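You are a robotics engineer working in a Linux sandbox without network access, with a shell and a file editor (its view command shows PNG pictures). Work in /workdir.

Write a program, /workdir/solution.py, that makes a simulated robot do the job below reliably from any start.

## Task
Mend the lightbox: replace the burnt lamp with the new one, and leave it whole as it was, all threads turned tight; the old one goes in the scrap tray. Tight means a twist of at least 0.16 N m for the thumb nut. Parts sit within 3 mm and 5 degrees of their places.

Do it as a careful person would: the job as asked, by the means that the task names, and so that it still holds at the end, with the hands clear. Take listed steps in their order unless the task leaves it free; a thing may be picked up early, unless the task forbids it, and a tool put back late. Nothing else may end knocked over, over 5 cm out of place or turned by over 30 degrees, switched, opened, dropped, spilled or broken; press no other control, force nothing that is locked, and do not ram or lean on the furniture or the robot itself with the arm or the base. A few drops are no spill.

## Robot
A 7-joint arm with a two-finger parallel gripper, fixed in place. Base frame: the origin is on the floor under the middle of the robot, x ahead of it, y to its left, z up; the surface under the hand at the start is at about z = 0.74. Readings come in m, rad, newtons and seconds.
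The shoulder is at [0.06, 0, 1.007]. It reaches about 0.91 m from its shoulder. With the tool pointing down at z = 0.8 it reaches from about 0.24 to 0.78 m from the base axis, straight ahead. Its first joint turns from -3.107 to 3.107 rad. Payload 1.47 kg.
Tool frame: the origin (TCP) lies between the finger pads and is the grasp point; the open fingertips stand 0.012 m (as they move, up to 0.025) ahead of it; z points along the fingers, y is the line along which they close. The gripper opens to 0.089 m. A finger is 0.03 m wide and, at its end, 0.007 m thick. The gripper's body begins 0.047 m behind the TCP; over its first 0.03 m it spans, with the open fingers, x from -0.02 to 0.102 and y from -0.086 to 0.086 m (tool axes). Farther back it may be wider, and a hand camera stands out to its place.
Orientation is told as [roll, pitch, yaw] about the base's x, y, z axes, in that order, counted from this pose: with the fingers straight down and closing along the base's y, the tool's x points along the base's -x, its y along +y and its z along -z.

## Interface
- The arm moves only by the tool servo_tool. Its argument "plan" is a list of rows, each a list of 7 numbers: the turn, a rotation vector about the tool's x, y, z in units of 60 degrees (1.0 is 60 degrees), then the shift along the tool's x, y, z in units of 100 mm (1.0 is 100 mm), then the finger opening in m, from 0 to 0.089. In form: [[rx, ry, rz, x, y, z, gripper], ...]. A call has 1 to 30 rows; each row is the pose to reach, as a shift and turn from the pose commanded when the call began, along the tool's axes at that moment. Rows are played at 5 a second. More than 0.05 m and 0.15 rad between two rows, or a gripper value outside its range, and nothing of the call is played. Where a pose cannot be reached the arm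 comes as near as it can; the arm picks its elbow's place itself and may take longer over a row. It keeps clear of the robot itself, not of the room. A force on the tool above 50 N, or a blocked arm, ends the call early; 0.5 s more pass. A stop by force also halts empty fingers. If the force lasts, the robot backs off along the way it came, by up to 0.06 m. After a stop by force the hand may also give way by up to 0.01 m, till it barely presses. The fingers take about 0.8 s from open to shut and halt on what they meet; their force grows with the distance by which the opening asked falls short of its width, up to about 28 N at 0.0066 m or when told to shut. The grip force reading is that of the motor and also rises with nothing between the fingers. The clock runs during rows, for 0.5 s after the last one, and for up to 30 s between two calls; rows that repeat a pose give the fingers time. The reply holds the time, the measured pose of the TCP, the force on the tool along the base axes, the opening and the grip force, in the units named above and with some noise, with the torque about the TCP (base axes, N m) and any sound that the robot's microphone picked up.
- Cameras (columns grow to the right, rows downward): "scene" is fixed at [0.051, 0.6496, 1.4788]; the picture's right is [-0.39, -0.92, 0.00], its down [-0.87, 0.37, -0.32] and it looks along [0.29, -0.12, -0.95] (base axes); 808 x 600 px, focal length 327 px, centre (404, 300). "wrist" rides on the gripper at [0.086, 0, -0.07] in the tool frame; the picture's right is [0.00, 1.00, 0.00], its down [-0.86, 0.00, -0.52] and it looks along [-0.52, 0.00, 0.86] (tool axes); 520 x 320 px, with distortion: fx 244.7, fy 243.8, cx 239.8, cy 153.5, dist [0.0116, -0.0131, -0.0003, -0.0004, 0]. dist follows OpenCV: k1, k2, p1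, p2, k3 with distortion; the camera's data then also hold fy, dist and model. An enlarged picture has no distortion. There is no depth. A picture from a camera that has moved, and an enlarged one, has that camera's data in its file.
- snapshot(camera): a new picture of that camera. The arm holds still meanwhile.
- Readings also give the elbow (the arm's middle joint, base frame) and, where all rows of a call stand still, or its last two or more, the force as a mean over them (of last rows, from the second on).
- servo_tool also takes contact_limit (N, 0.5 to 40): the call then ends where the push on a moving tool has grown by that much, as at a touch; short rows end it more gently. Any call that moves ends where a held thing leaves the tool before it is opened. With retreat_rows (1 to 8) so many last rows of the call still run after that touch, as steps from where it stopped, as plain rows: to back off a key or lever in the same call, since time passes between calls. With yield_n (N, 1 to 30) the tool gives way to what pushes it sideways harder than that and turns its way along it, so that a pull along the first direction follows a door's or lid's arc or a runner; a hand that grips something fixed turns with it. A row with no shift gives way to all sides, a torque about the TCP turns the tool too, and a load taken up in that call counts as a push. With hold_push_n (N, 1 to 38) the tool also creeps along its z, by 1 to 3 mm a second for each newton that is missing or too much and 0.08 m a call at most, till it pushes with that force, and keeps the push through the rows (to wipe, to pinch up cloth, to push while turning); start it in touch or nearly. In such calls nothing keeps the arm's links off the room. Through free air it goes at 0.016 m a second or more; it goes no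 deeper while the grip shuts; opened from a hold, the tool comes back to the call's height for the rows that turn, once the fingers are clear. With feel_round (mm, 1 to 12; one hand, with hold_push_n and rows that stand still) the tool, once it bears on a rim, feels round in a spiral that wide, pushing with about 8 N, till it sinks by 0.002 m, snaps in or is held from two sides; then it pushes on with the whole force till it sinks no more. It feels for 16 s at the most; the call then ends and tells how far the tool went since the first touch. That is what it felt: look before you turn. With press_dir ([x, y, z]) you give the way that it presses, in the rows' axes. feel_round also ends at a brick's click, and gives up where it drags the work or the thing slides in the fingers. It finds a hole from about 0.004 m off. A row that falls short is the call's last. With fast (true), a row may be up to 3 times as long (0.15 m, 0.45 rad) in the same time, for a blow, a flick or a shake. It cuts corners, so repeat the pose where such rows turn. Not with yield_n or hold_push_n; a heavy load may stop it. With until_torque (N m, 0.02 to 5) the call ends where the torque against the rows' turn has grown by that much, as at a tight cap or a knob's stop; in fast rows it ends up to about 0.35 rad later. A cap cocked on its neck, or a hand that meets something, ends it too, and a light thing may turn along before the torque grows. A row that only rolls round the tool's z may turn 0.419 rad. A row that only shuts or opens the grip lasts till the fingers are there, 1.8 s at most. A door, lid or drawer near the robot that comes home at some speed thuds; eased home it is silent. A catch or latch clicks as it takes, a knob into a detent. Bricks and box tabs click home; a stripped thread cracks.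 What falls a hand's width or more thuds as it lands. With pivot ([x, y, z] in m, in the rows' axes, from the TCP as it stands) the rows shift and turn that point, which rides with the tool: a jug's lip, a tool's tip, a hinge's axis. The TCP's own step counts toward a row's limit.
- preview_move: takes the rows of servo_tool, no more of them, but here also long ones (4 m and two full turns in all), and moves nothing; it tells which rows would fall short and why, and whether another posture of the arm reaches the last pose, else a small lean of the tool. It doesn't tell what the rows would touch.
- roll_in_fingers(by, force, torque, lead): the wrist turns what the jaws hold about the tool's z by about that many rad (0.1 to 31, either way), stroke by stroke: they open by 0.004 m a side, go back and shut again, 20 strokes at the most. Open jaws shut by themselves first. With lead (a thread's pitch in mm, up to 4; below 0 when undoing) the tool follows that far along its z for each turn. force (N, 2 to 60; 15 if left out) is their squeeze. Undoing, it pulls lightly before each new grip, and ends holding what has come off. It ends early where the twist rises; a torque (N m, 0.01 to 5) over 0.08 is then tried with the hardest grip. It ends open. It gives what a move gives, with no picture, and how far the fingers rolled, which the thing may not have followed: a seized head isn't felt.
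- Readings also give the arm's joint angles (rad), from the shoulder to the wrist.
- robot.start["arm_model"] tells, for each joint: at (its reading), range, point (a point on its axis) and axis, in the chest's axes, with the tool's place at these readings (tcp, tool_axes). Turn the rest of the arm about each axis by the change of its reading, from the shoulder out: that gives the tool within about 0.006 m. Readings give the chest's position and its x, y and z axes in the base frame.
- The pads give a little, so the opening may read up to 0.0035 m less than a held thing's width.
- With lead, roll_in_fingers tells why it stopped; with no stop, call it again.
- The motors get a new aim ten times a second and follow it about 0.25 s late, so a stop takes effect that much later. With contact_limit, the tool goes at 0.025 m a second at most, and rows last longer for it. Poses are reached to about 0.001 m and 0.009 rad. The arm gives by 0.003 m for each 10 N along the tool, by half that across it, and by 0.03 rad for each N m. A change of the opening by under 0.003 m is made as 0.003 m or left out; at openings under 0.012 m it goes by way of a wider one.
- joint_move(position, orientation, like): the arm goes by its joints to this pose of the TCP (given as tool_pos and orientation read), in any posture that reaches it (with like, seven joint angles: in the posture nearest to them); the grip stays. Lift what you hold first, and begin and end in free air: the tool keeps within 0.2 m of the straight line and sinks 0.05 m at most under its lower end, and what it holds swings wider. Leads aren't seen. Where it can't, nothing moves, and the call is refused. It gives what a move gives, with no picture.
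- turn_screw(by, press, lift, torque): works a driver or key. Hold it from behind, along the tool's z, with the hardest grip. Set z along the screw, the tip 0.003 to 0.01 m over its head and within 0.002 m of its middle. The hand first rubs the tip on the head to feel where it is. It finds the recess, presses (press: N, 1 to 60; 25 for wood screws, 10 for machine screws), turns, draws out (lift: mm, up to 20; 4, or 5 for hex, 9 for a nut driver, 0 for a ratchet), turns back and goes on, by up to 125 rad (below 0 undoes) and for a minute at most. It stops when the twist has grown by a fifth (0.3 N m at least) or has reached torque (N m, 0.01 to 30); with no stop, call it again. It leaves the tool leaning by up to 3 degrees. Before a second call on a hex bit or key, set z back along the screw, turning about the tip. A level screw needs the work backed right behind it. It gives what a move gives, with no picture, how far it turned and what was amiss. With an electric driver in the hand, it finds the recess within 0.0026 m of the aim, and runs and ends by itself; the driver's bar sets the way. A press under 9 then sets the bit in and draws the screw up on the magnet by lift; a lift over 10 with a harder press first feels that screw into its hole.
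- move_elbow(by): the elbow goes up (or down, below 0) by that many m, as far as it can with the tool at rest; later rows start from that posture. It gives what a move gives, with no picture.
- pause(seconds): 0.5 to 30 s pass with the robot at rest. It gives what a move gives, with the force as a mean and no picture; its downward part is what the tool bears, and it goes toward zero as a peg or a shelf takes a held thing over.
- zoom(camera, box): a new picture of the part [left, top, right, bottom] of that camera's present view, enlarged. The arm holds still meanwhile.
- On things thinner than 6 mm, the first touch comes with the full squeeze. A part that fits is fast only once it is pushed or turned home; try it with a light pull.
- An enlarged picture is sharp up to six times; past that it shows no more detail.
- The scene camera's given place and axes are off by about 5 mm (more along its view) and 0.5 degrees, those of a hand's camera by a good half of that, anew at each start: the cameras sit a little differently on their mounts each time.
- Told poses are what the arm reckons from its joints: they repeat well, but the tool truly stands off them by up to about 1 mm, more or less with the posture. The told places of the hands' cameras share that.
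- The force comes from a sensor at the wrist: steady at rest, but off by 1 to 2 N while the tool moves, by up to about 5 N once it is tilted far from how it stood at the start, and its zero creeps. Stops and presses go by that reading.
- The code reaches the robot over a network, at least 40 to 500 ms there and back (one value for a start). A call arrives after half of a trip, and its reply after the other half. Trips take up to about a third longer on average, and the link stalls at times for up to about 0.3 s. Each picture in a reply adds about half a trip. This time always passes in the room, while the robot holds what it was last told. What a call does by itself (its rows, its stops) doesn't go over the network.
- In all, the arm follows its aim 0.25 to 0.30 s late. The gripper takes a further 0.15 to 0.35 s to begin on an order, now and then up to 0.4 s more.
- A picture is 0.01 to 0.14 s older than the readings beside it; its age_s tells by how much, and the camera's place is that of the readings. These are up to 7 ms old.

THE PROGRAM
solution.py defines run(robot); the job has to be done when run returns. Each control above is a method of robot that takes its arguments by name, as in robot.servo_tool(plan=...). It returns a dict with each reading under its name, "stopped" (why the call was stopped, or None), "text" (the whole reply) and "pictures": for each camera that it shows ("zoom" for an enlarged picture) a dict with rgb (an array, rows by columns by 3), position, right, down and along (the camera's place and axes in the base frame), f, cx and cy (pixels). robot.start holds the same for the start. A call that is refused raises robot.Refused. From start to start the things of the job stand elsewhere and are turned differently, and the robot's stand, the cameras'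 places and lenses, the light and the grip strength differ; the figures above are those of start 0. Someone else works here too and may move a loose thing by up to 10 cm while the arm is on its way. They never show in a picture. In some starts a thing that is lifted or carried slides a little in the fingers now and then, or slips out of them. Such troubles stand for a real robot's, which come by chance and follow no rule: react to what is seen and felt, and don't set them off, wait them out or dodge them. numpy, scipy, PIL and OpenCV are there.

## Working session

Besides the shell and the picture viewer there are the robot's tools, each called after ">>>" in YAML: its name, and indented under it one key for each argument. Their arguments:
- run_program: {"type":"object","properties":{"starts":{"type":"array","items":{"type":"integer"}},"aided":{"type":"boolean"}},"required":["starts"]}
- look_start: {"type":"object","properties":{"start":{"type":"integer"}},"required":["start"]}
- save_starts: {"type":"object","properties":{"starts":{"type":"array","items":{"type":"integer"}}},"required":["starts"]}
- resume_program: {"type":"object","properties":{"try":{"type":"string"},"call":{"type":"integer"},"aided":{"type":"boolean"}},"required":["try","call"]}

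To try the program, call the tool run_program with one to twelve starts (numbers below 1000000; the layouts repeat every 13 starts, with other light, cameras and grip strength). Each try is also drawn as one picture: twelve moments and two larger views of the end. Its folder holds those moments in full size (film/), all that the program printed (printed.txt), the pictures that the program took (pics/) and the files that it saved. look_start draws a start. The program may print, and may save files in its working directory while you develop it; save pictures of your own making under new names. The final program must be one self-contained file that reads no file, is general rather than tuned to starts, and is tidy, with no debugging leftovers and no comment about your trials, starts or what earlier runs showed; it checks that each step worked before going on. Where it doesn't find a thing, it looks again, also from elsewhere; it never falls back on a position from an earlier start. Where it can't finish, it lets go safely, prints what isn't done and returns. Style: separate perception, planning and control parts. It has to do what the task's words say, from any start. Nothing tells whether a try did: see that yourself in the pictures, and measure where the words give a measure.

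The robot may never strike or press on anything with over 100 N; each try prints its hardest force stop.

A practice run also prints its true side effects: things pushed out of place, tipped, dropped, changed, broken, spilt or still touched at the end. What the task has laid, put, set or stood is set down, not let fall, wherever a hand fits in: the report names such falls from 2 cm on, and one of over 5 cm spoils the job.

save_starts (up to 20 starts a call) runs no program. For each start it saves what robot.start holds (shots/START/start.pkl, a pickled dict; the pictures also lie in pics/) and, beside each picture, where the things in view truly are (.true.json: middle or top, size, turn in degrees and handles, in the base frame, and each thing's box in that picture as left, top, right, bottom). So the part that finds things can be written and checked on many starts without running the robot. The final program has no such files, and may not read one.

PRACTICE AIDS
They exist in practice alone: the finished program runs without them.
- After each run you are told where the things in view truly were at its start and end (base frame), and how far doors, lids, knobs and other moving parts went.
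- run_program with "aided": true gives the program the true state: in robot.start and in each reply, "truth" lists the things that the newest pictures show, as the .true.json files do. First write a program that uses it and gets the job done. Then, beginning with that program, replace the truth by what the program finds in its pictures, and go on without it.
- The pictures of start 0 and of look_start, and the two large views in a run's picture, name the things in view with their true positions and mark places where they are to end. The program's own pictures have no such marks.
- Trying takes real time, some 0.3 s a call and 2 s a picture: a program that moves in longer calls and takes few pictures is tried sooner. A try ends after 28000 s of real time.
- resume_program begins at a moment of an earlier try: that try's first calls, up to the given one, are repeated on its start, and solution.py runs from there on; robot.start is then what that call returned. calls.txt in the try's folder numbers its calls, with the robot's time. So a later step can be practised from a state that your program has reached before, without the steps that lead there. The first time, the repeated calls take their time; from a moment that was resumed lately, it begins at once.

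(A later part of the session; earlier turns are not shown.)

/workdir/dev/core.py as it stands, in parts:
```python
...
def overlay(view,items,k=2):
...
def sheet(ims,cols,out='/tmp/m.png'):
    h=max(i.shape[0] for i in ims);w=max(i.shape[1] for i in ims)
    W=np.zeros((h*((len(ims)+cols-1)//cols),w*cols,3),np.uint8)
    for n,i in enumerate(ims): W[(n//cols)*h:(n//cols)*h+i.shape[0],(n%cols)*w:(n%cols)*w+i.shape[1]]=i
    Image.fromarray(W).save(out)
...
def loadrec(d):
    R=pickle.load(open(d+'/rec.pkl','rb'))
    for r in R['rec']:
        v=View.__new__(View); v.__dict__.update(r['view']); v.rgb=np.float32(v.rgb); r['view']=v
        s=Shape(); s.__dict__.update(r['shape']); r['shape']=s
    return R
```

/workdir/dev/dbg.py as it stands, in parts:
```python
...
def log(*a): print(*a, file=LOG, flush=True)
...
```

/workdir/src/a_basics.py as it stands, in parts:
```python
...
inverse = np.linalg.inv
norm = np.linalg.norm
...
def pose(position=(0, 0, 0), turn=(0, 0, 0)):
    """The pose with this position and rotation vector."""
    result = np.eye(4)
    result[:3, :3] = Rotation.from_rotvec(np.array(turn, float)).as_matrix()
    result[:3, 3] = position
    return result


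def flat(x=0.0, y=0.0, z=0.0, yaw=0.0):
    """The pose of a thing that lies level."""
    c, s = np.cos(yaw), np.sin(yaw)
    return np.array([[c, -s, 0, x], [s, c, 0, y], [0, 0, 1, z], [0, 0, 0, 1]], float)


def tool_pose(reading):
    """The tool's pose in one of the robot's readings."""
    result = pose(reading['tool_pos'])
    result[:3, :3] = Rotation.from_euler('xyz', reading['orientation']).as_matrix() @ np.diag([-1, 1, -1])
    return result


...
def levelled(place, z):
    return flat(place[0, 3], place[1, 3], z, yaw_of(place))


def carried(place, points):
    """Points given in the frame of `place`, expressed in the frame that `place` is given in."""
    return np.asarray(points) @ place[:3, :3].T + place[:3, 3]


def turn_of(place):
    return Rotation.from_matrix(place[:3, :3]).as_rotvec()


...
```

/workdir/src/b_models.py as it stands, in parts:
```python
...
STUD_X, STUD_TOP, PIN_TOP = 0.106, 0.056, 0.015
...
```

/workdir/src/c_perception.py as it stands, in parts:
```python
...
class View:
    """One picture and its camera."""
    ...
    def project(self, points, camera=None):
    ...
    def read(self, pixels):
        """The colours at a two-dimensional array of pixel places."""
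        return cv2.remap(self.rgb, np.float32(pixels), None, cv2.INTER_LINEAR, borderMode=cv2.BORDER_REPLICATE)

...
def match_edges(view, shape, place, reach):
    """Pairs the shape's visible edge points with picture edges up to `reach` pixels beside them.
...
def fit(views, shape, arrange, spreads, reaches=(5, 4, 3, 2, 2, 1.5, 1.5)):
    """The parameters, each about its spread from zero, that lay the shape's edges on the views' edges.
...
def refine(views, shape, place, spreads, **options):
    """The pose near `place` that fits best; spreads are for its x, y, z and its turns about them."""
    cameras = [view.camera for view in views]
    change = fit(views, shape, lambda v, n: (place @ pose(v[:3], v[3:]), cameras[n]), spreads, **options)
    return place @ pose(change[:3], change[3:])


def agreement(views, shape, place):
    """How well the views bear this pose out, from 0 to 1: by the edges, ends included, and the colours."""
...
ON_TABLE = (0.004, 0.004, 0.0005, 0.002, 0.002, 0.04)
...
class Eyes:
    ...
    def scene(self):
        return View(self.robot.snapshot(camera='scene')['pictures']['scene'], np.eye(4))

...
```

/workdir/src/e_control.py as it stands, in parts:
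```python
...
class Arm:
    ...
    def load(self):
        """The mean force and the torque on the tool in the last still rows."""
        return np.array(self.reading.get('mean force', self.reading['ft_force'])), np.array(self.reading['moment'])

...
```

View /tmp/m.png

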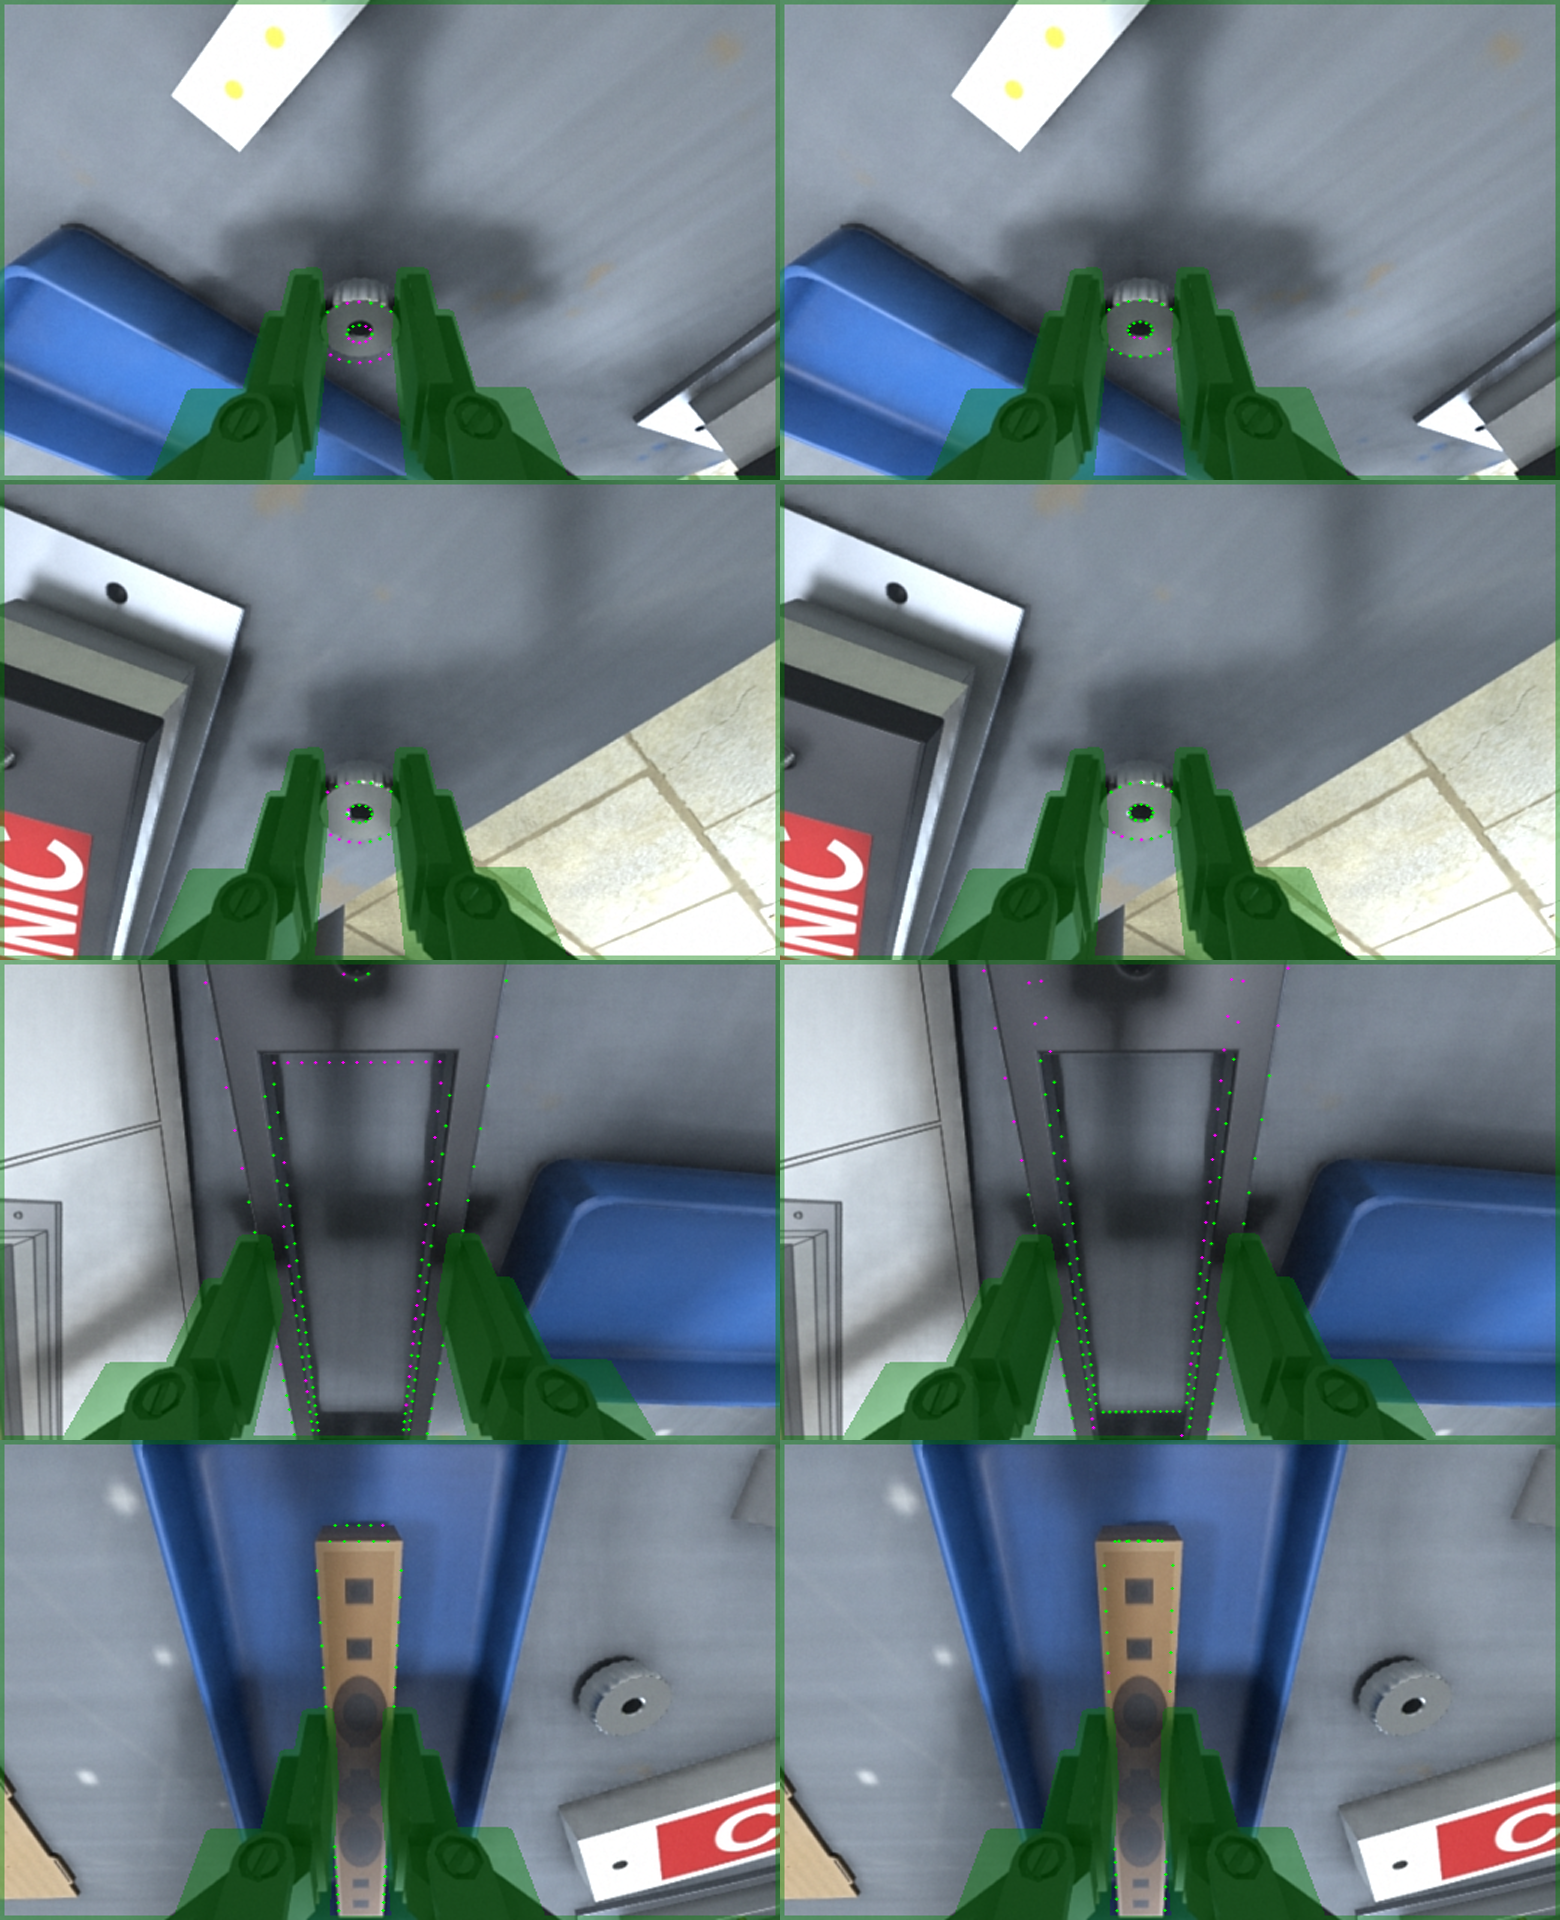

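```bash
cd /workdir && cat > dev/v2.py <<'E'
exec(open('/workdir/dev/core.py').read())
R=loadrec('runs/016_start12')
def crop(r,place,shape,box,k=5):
    im=overlay(r['view'],[(shape,place)],k); return im[box[1]*k:box[3]*k,box[0]*k:box[2]*k]
g={(r['n'],r['fn']):r for r in R['rec']}
a=g[137,'find_in_hand']; b=g[153,'find_in_hand']; c=g[127,'find_near']; d=g[159,'find_near']
ims=[crop(a,a['args'][0],a['shape'],(130,0,340,110),4),crop(b,b['args'][0],b['shape'],(130,0,340,110),4),crop(c,c['result'][1],c['shape'],(130,0,340,110),4),crop(d,d['result'][1],d['shape'],(130,0,340,110),4)]
sheet(ims,2)
E
python dev/v2.py
```

```text
(no output)
```

View /tmp/m.png

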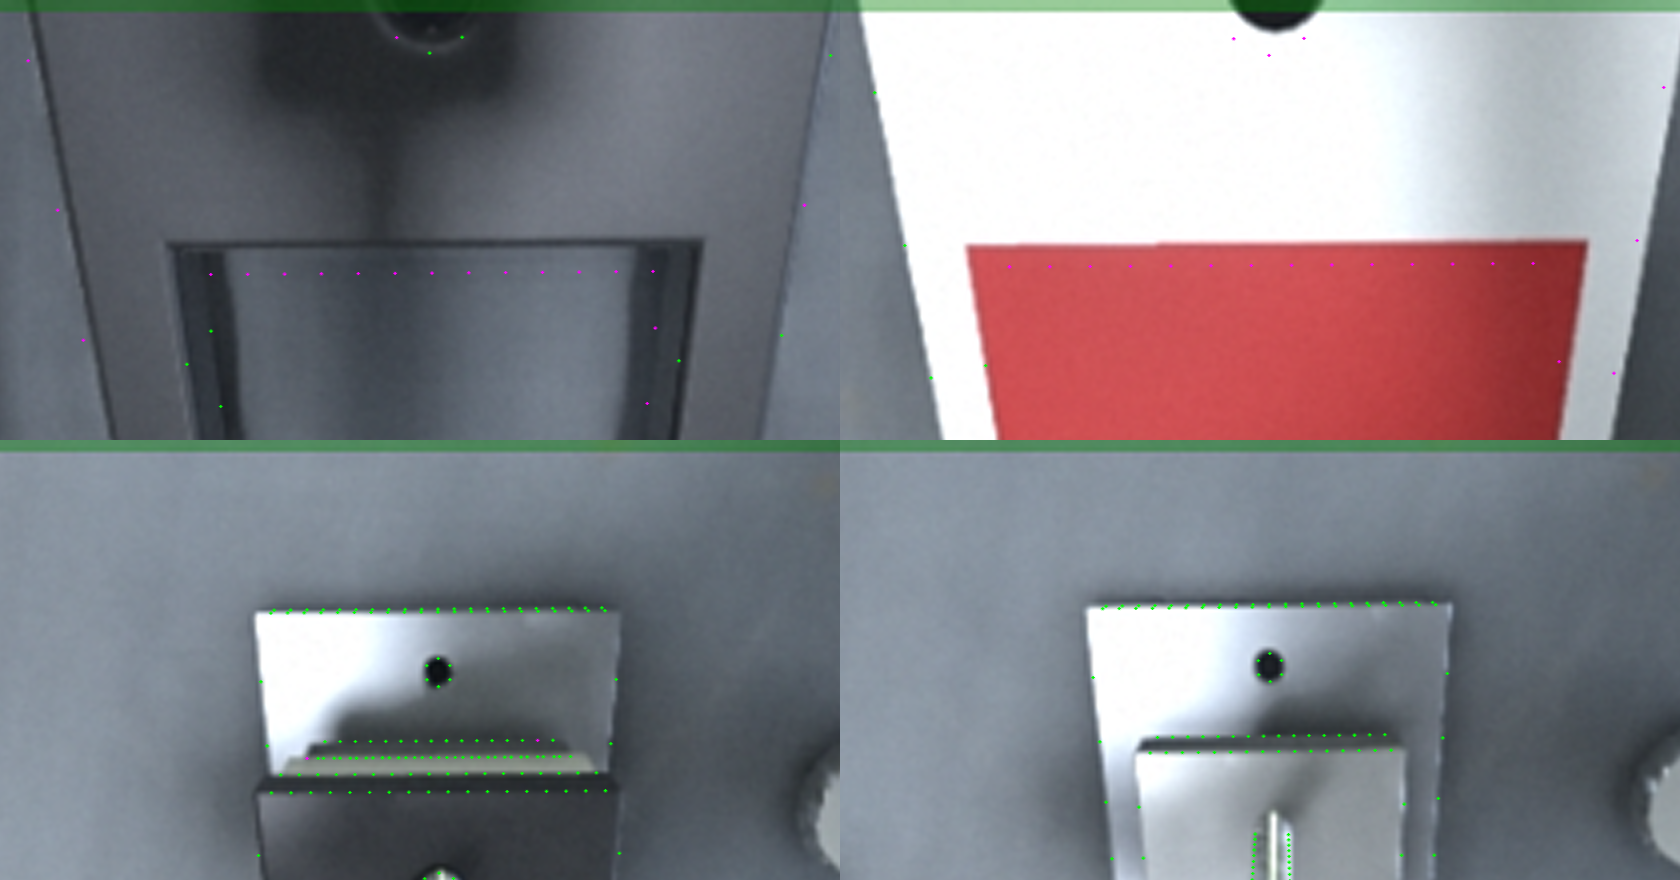

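```bash
cd /workdir && cat runs/016_start12/pics/169_wrist.json; echo; cat > dev/v3.py <<'E'
exec(open('/workdir/dev/core.py').read())
R=loadrec(sys.argv[1])
print(R['mount'])
box=[r for r in R['rec'] if r['thing']=='lightbox' and r['fn']=='find_near']
cal=box[:4]
level=0.7403
# joint fit with optional intrinsics
def run(intr,ps=0.005):
    views=[copy.deepcopy(r['view']) for r in cal]; f0=views[0].focal.copy(); c0=views[0].centre.copy()
    place=flat(0.6309,0.0026,level,np.radians(155.29)); mount=R['corr']
    def arrange(v,n):
        if intr: views[n].focal=f0*(1+v[9]); views[n].centre=c0+v[10:12]
        return place@flat(v[6],v[7],0,v[8]), views[n].told@mount@pose(v[:3],v[3:6])
    x=fit(views,cal[0]['shape'],arrange,[0.004]*3+[ps]*3+[0.002,0.002,0.01]+([0.02,3,3] if intr else []),(3,2,2,1.5,1.5,1.5))
    c=mount@pose(x[:3],x[3:6])
    print(intr,np.round(1e3*np.r_[c[:3,3],turn_of(c)],1),x[6:])
    for n,v in enumerate(views):
        p,v.camera=arrange(x,n)
        pts,nr,px,st,_=match_edges(v,cal[0]['shape'],p,1.5); m=((v.project(carried(p,pts))-px)*nr).sum(1)
        print('   ',len(pts),np.sqrt((st*m*m).sum()/st.sum()).round(3),agreement([v],cal[0]['shape'],p).round(2))
run(0);run(0,0.03);run(1,0.03)
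E
python dev/v3.py runs/016_start12
```

```text
{"position": [0.7012, 0.3254, 0.8464], "right": [-0.6396, -0.7687, -0.0021], "down": [-0.6578, 0.5458, 0.5191], "along": [-0.3979, 0.3334, -0.8547], "f": 244.7, "cx": 239.8, "cy": 153.5, "fy": 243.8, "dist": [0.0116, -0.0131, -0.0003, -0.0004, 0], "model": "radial", "age_s": 0.027}
[[-0.0001 -0.8557 -0.5174  0.0868]
 [ 1.     -0.0006  0.0009 -0.0001]
 [-0.0011 -0.5174  0.8557 -0.0698]
 [ 0.      0.      0.      1.    ]]
0 [ 0.9 -0.7  5.  -3.2 -1.8  7.5] [-0.      0.     -0.0012]
    356 0.619 0.81
    461 0.574 0.79
    405 0.631 0.8
    387 0.66 0.73
0 [ 1.  -0.7  5.  -3.3 -2.2  7.6] [ 0.      0.     -0.0015]
    356 0.62 0.81
    461 0.585 0.79
    405 0.629 0.8
    387 0.659 0.72
1 [ 1.2 -0.   2.6 -8.5 -3.4  7.3] [ 0.      0.     -0.0016  0.0113 -0.0678  2.1158]
    356 0.632 0.8
    460 0.543 0.81
    405 0.639 0.79
    387 0.632 0.75
```

```bash
cd /workdir && python - <<'E'
import json,glob
for s in range(13):
    w=json.load(open(glob.glob(f'shots/{s}/pics/*wrist.json')[0])); c=json.load(open(glob.glob(f'shots/{s}/pics/*scene.json')[0]))
    print(s,w['f'],w['fy'],w['cx'],w['cy'],w['dist'],c['f'],c['cx'])
E
ls runs; ls runs/015_start1 runs/008_start3
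```

```text
0 244.7 243.8 239.8 153.5 [0.0116, -0.0131, -0.0003, -0.0004, 0] 327.1 404.0
1 244.7 243.8 239.8 153.5 [0.0116, -0.0131, -0.0003, -0.0004, 0] 316.6 404.0
2 244.7 243.8 239.8 153.5 [0.0116, -0.0131, -0.0003, -0.0004, 0] 400.6 404.0
3 244.7 243.8 239.8 153.5 [0.0116, -0.0131, -0.0003, -0.0004, 0] 390.5 404.0
4 244.7 243.8 239.8 153.5 [0.0116, -0.0131, -0.0003, -0.0004, 0] 330.1 404.0
5 244.7 243.8 239.8 153.5 [0.0116, -0.0131, -0.0003, -0.0004, 0] 361.9 404.0
6 244.7 243.8 239.8 153.5 [0.0116, -0.0131, -0.0003, -0.0004, 0] 359.1 404.0
7 244.7 243.8 239.8 153.5 [0.0116, -0.0131, -0.0003, -0.0004, 0] 329.5 404.0
8 244.7 243.8 239.8 153.5 [0.0116, -0.0131, -0.0003, -0.0004, 0] 318.8 404.0
9 244.7 243.8 239.8 153.5 [0.0116, -0.0131, -0.0003, -0.0004, 0] 363.0 404.0
10 244.7 243.8 239.8 153.5 [0.0116, -0.0131, -0.0003, -0.0004, 0] 356.1 404.0
11 244.7 243.8 239.8 153.5 [0.0116, -0.0131, -0.0003, -0.0004, 0] 339.2 404.0
12 244.7 243.8 239.8 153.5 [0.0116, -0.0131, -0.0003, -0.0004, 0] 412.5 404.0
002_start0
003_start0
004_start0
005_start0
006_start0
007_start1
008_start3
009_start3
010_start3
011_start3
012_start3
013_start3
014_start3
015_start1
015_start11
015_start12
015_start2
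015_start4
015_start5
015_start7
015_start8
015_start9
016_start12
runs/008_start3:
calls.txt
film
film.png
pics
printed.txt
solution.py

runs/015_start1:
cal.pkl
calls.txt
data.pkl
film
film.png
pics
printed.txt
solution.py
```

```bash
cd /workdir && cat > dev/v4.py <<'E'
exec(open('/workdir/dev/core.py').read())
ims=[]
for s in range(13):
    st=pickle.load(open(f'shots/{s}/start.pkl','rb'))
    v=View(st['pictures']['wrist'],np.eye(4)); m=inverse(tool_pose(st))@v.told
    print(s,np.round(1e3*m[:3,3],1),np.round(1e3*turn_of(m),1),st['finger_gap'])
E
python dev/v4.py
cat > dev/v5.py <<'E'
exec(open('/workdir/dev/core.py').read())
R=loadrec('runs/016_start12')
box=[r for r in R['rec'] if r['thing']=='lightbox' and r['fn']=='find_near']
ims=[overlay(r['view'],[(r['shape'],r['result'][1])],2) for r in box[:4]]
sheet(ims,2)
E
python dev/v5.py
```

```text
0 [ 86.4   0.5 -69.7] [-426.3 -424.9 1528.3] 0.0887
1 [ 86.5  -0.1 -69.5] [-427.6 -425.5 1529.9] 0.0887
2 [ 86.1   0.6 -69.7] [-424.5 -425.9 1528.6] 0.0888
3 [ 86.   -0.5 -69.4] [-428.2 -424.6 1528.8] 0.0888
4 [ 87.    0.  -69.6] [-425.4 -427.2 1528.4] 0.0887
5 [ 86.   -0.6 -69.7] [-425.  -425.6 1528.3] 0.0887
6 [ 85.6  -0.2 -69.6] [-426.6 -426.9 1527.6] 0.0888
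7 [ 85.9  -0.1 -69.5] [-425.2 -426.5 1528.5] 0.0888
8 [ 85.9  -0.4 -69.7] [-427.3 -425.4 1528.3] 0.0889
9 [ 86.   -0.6 -69.5] [-426.5 -425.1 1528.6] 0.0888
10 [ 86.8   0.4 -69.3] [-424.3 -424.8 1527.8] 0.0888
11 [ 86.   -0.4 -69.4] [-426.9 -427.1 1529.3] 0.0887
12 [ 86.8  -0.1 -69.8] [-427.  -425.4 1528.9] 0.0888
```

View /tmp/m.png

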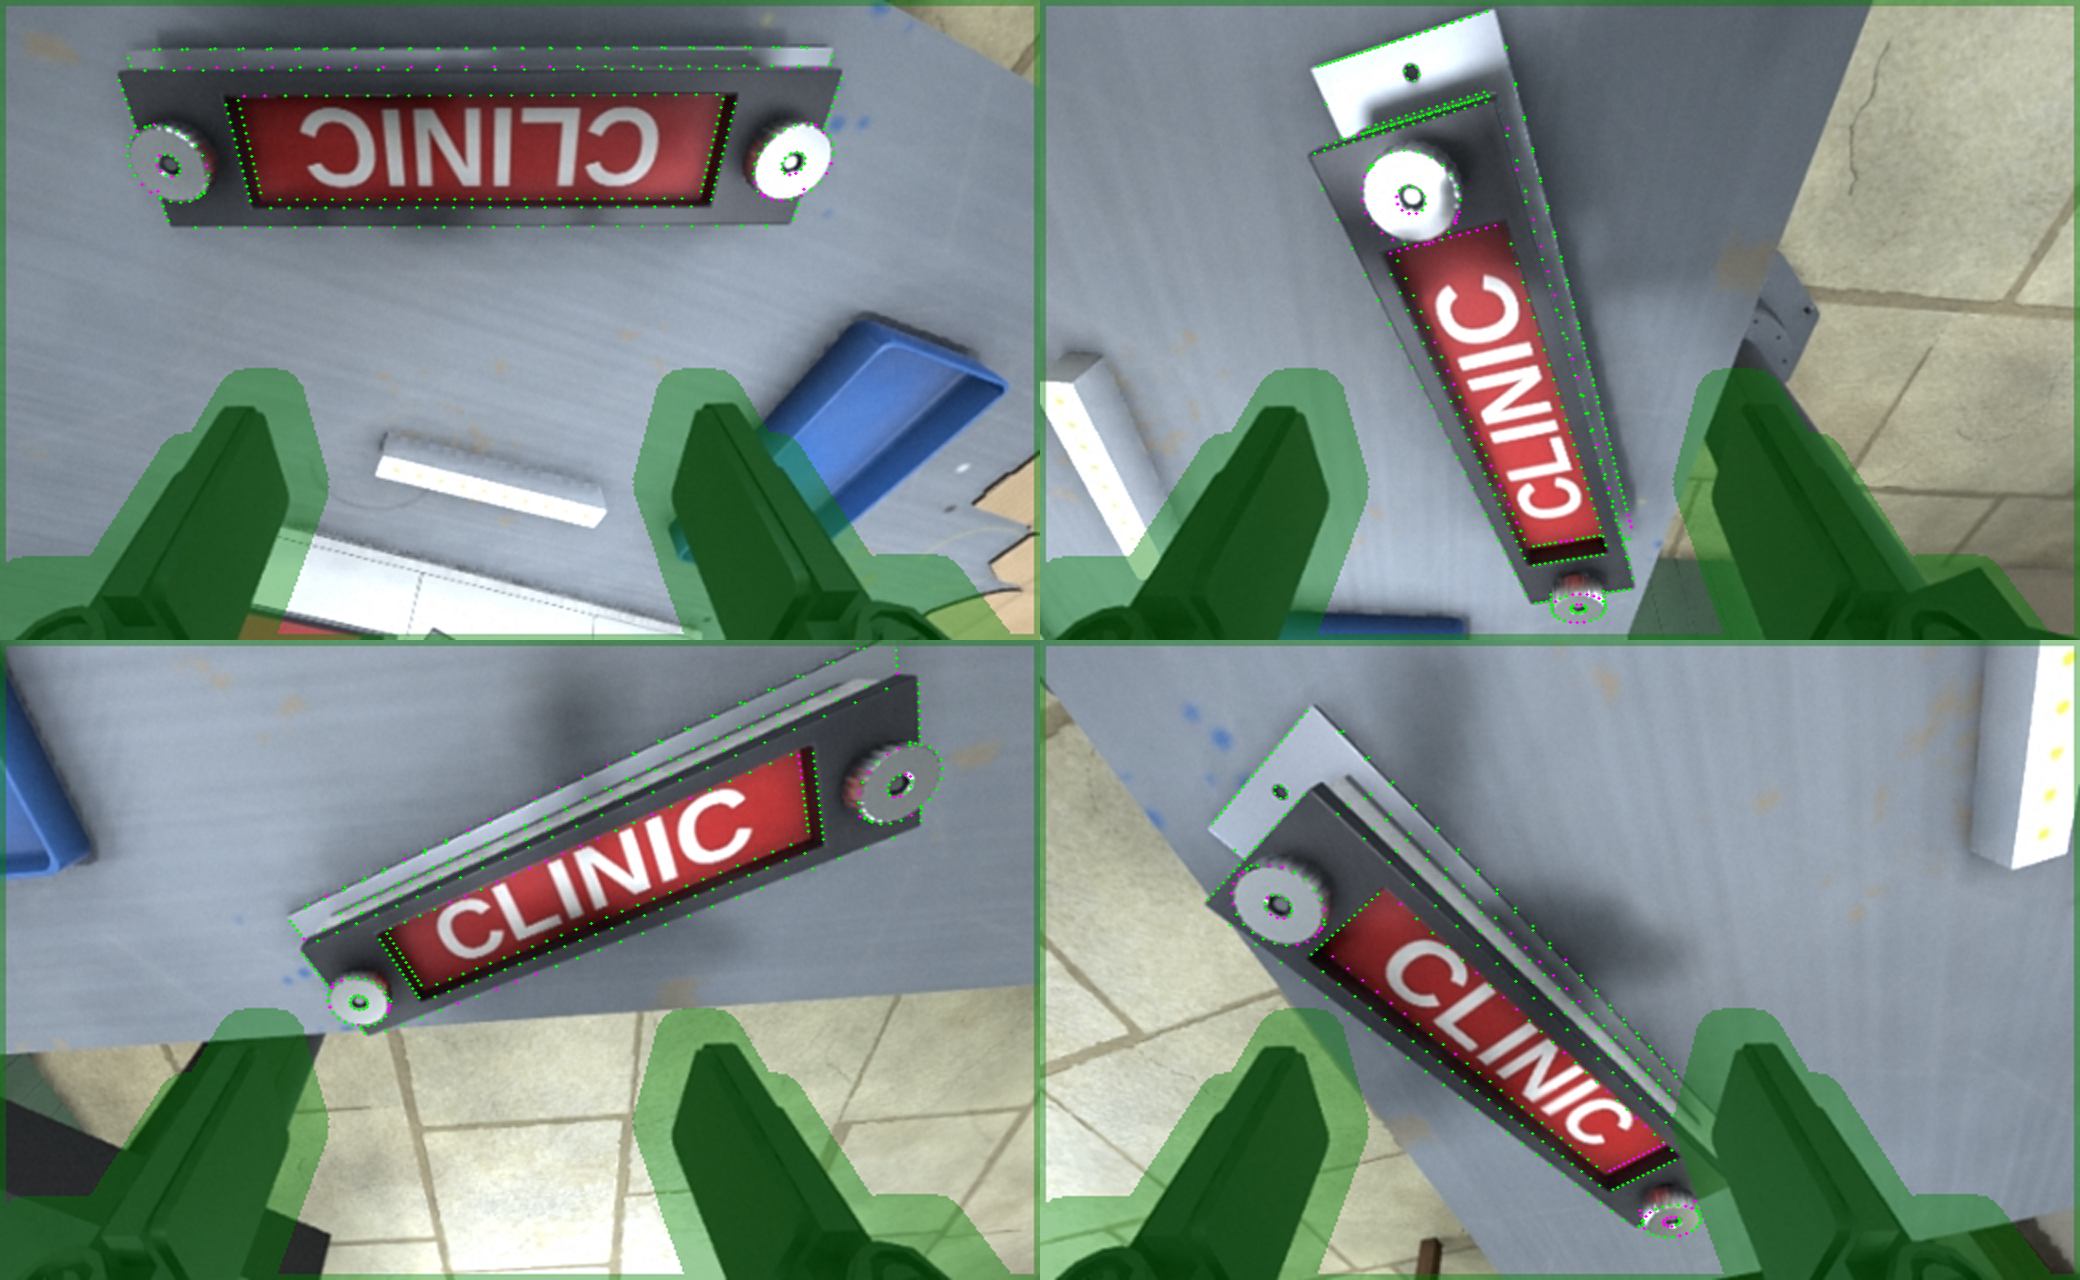

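```bash
cd /workdir && cat >> dev/core.py <<'E'
import re,ast
def readings(d):
    out={}
    for l in open(d+'/log.txt'):
        m=re.match(r'#(\d+) (servo|move_|roll_).* t [\d.]+ (\[.*?\]) (\[.*?\])',l)
        if m: out[int(m[1])]=tool_pose(dict(tool_pos=ast.literal_eval(m[3]),orientation=ast.literal_eval(m[4])))
    return out
E
cat > dev/v6.py <<'E'
exec(open('/workdir/dev/core.py').read())
R=loadrec('runs/016_start12'); rd=readings('runs/016_start12')
for r in R['rec'][:18]:
    m=inverse(rd[r['n']-1])@r['view'].told
    print(r['n'],np.round(1e3*m[:3,3],1),np.round(1e3*turn_of(m),1))
E
python dev/v6.py
```

```text
15 [ 86.4   0.5 -69.5] [-424.9 -426.2 1528.5]
17 [ 85.8   0.5 -69.6] [-425.  -426.2 1529.7]
19 [ 86.   -0.3 -69.7] [-424.6 -425.3 1528.7]
21 [ 86.5  -0.3 -69.6] [-427.3 -426.2 1529.4]
23 [ 85.7   0.6 -69.5] [-424.6 -426.3 1529.7]
69 [ 85.8   0.4 -69.8] [-425.2 -426.5 1529.9]
75 [ 85.8   0.  -69.7] [-426.3 -426.2 1530.2]
121 [ 85.6   0.  -69.4] [-425.6 -424.7 1528.7]
127 [ 85.9   0.2 -69.7] [-425.1 -427.  1529.7]
137 [ 86.    0.3 -69.9] [-424.3 -425.  1530. ]
143 [ 85.6   0.2 -69.8] [-426.2 -425.6 1530. ]
153 [ 85.8   0.2 -69.4] [-425.3 -427.  1529.4]
159 [ 86.1   0.  -69.5] [-425.7 -426.3 1528.5]
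169 [ 86.   -0.7 -69.6] [-426.6 -426.3 1529. ]
169 [ 86.   -0.7 -69.6] [-426.6 -426.3 1529. ]
171 [ 86.   -0.1 -69.7] [-425.3 -426.  1529.5]
176 [ 86.   -0.3 -69.4] [-427.4 -426.  1529.7]
176 [ 86.   -0.3 -69.4] [-427.4 -426.  1529.7]
```

```bash
cd /workdir && cat > dev/resid.py <<'E'
exec(open('/workdir/dev/core.py').read())
import collections
G=collections.defaultdict(list)
for d in sys.argv[1:]:
    R=loadrec(d)
    for r in R['rec']:
        if r['result'][0]<0.7 or r['fn']!='find_near': continue
        v=r['view']; v.camera=v.told@R['corr']; sh=r['shape']
        p=refine([v],sh,levelled(r['result'][1],r['prior'][2,3]),ON_TABLE)
        if agreement([v],sh,p)<0.7: continue
        pts,n,px,st,lw=match_edges(v,sh,p,2)
        u=v.project(carried(p,pts)); miss=((px-u)*n).sum(1)
        for P,N,m,s,l,U in zip(pts,n,miss,st,lw,u):
            k=np.argmin(norm(sh.edges[:,:3]-P,axis=1)); e=sh.edges[k]
            c=np.array([np.sign(P[0])*STUD_X if r['size'][0]>0.1 else 0,0])
            if e[6]: out=np.r_[P[:2]-e[:2],0]; out/=norm(out); key=('rod',round(abs(e[6]),4),0)
            elif abs(norm(P[:2]-c)-0.013)<1e-4 or norm(P[:2]-c)<0.005: out=np.r_[P[:2]-c,0]; key=('ring',round(norm(out),4),round(P[2],4)); out/=norm(out)
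            elif l: out=np.array([0,np.sign(P[1]),0]); key=('y',round(abs(P[1]),4),round(P[2],4))
            else: out=np.array([np.sign(P[0]),0,0]); key=('x',round(abs(P[0]),4),round(P[2],4))
            g=(v.project(carried(p,P+1e-3*out))-U)@N
            G[(r['thing'],)+key].append((m*g,g*g,s,abs(m)<0.8))
for k in sorted(G):
    a=np.array(G[k],float)
    if len(a)>15: print(k[0],k[1],float(k[2]),float(k[3]),len(a),'mm %.2f'%((a[:,0]*a[:,2]).sum()/(a[:,1]*a[:,2]).sum()),'str %.2f ok %.2f'%(a[:,2].mean(),a[:,3].mean()))
E
python dev/resid.py runs/016_start12
```

```text
lightbox ring 0.0032 0.044 21 mm 0.01 str 0.90 ok 0.90
lightbox ring 0.0038 0.058 60 mm -0.29 str 0.97 ok 0.57
lightbox ring 0.013 0.058 120 mm -0.40 str 0.91 ok 0.42
lightbox rod 0.003 0.0 80 mm 0.02 str 0.93 ok 0.76
lightbox x 0.088 0.034 51 mm 1.87 str 0.99 ok 0.18
lightbox x 0.088 0.044 98 mm 0.29 str 0.97 ok 0.87
lightbox x 0.0897 0.034 28 mm 0.10 str 0.99 ok 1.00
lightbox x 0.09 0.016 26 mm 0.02 str 0.83 ok 0.92
lightbox x 0.12 0.004 80 mm -0.12 str 0.84 ok 0.86
lightbox x 0.12 0.016 162 mm 0.22 str 0.93 ok 0.94
lightbox x 0.12 0.034 33 mm 0.24 str 0.95 ok 0.82
lightbox x 0.122 0.034 54 mm -0.10 str 0.99 ok 1.00
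lightbox x 0.122 0.044 115 mm -0.08 str 0.93 ok 0.97
lightbox x 0.142 0.0 105 mm -0.44 str 0.98 ok 0.60
lightbox x 0.142 0.004 146 mm 0.00 str 0.95 ok 1.00
lightbox y 0.009 0.024 48 mm -0.02 str 0.94 ok 0.94
lightbox y 0.02 0.034 168 mm 0.53 str 0.92 ok 0.62
lightbox y 0.02 0.044 192 mm -0.10 str 0.95 ok 0.74
lightbox y 0.021 0.004 48 mm -0.15 str 0.95 ok 0.90
lightbox y 0.021 0.016 48 mm 0.15 str 0.99 ok 1.00
lightbox y 0.0217 0.034 48 mm 0.01 str 0.99 ok 1.00
lightbox y 0.024 0.004 22 mm -0.13 str 0.66 ok 0.73
lightbox y 0.024 0.016 48 mm -0.04 str 0.85 ok 0.96
lightbox y 0.026 0.016 21 mm 0.16 str 0.98 ok 1.00
lightbox y 0.026 0.034 48 mm 0.47 str 0.99 ok 0.83
lightbox y 0.028 0.034 20 mm -0.41 str 0.99 ok 1.00
lightbox y 0.028 0.044 187 mm -0.33 str 0.93 ok 0.79
lightbox y 0.032 0.0 20 mm 0.14 str 0.88 ok 0.90
lightbox y 0.032 0.004 129 mm -0.15 str 0.93 ok 0.94
scrap tray x 0.1 0.025 285 mm -0.11 str 0.89 ok 0.86
scrap tray y 0.045 0.025 374 mm -0.17 str 0.75 ok 0.67
```

```bash
cd /workdir/runs && for d in 015_* 016*; do echo $d $(stat -c %y $d/solution.py | cut -c12-19) $(stat -c %y $d/film.png | cut -c12-19) $(ls $d/pics | wc -l) $(cat $d/printed.txt | tail -1 | cut -c1-60); done
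```

```text
015_start1 10:06:32 00:00:00 26 {(0.781, 0.422, 0.873): -60.0}
015_start11 10:06:33 00:00:00 26 {(0.753, 0.41, 0.873): -54.0}
015_start12 10:06:34 00:00:00 26 {(0.842, 0.375, 0.873): -49.0}
015_start2 10:07:04 00:00:00 26 {(0.878, 0.316, 0.873): -41.0}
015_start4 10:05:51 00:00:00 26 {(0.868, 0.271, 0.873): -41.0}
015_start5 10:05:44 00:00:00 4 Refused: it found no way there; nothing moved
015_start7 10:06:23 00:00:00 4 Refused: it found no way there; nothing moved
015_start8 10:05:51 00:00:00 26 {(0.246, 0.822, 0.873): -7.0}
015_start9 10:05:51 00:00:00 26 {(0.986, 0.262, 0.873): -49.0}
016_start12 10:38:29 00:00:00 88 calls 251 sim 580.9 real 1056
```

```bash
cd /workdir && python - <<'E'
import json,glob
for s in range(13):
    o={}
    for f in glob.glob(f'shots/{s}/pics/*.true.json'):
        t=json.load(open(f))
        for x in (t if isinstance(t,list) else t.get('things',t)):
            if 'centre' in x and 'mailer' not in x['name']: o[x['name'][:9]]=(x['centre'][:2],x['yaw'])
    print(s,{k:v for k,v in o.items() if k[:3] in('lig','new','scr','lea','sig')})
E
python - <<'E'
from PIL import Image
import glob
fs=['/workdir/runs/016_start12/pics/%s_wrist.png'%n for n in ('204','256','287','011')]
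W=Image.new('RGB',(1560,960))
for i,f in enumerate(fs): W.paste(Image.open(f).resize((780,480),Image.BICUBIC),((i%2)*780,(i//2)*480))
W.save('/tmp/m.png')
E
```

```text
0 {'lightbox ': ([0.442, 0.549], -14.0), 'new lamp': ([0.673, 0.468], -91.0), 'sign face': ([0.442, 0.549], -14.0), 'scrap tra': ([0.225, 0.518], 0.0), 'leaflet': ([0.39, 0.801], 11.0)}
1 {'lightbox ': ([0.631, 0.099], -20.0), 'new lamp': ([0.845, 0.035], -155.0), 'sign face': ([0.631, 0.099], -20.0)}
2 {'lightbox ': ([0.712, 0.123], -5.0), 'new lamp': ([0.64, -0.059], 149.0), 'sign face': ([0.712, 0.123], -5.0), 'scrap tra': ([0.49, 0.243], -45.0)}
3 {'lightbox ': ([0.643, 0.233], -81.0), 'new lamp': ([0.722, 0.03], -154.0), 'sign face': ([0.643, 0.233], -81.0), 'scrap tra': ([0.384, 0.349], -45.0)}
4 {'lightbox ': ([0.709, 0.06], 0.0), 'new lamp': ([0.886, -0.097], 68.0), 'sign face': ([0.709, 0.06], 0.0)}
5 {'lightbox ': ([0.698, 0.063], 19.0), 'new lamp': ([0.838, -0.027], -120.0), 'sign face': ([0.698, 0.063], 19.0)}
6 {'lightbox ': ([0.553, 0.182], -34.0), 'new lamp': ([0.75, 0.223], -81.0), 'sign face': ([0.553, 0.182], -34.0), 'scrap tra': ([0.455, 0.419], -45.0)}
7 {'lightbox ': ([0.728, -0.108], -63.0), 'new lamp': ([0.909, -0.006], 22.0), 'sign face': ([0.728, -0.108], -63.0), 'scrap tra': ([0.557, 0.096], 123.0)}
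8 {'lightbox ': ([0.318, 0.603], 17.0), 'new lamp': ([0.378, 0.408], -14.0), 'sign face': ([0.318, 0.603], 17.0), 'scrap tra': ([0.068, 0.531], 169.0)}
9 {'lightbox ': ([0.749, 0.144], -46.0), 'new lamp': ([0.895, -0.066], 28.0), 'sign face': ([0.749, 0.144], -46.0)}
10 {'lightbox ': ([0.644, -0.085], -29.0), 'new lamp': ([0.718, 0.078], 79.0), 'sign face': ([0.644, -0.085], -29.0), 'scrap tra': ([0.607, 0.207], 127.0)}
11 {'lightbox ': ([0.637, 0.187], -65.0), 'new lamp': ([0.527, 0.045], 33.0), 'sign face': ([0.637, 0.187], -65.0), 'scrap tra': ([0.384, 0.349], -45.0)}
12 {'lightbox ': ([0.632, 0.003], -25.0), 'new lamp': ([0.715, 0.206], -45.0), 'sign face': ([0.632, 0.003], -25.0)}
```

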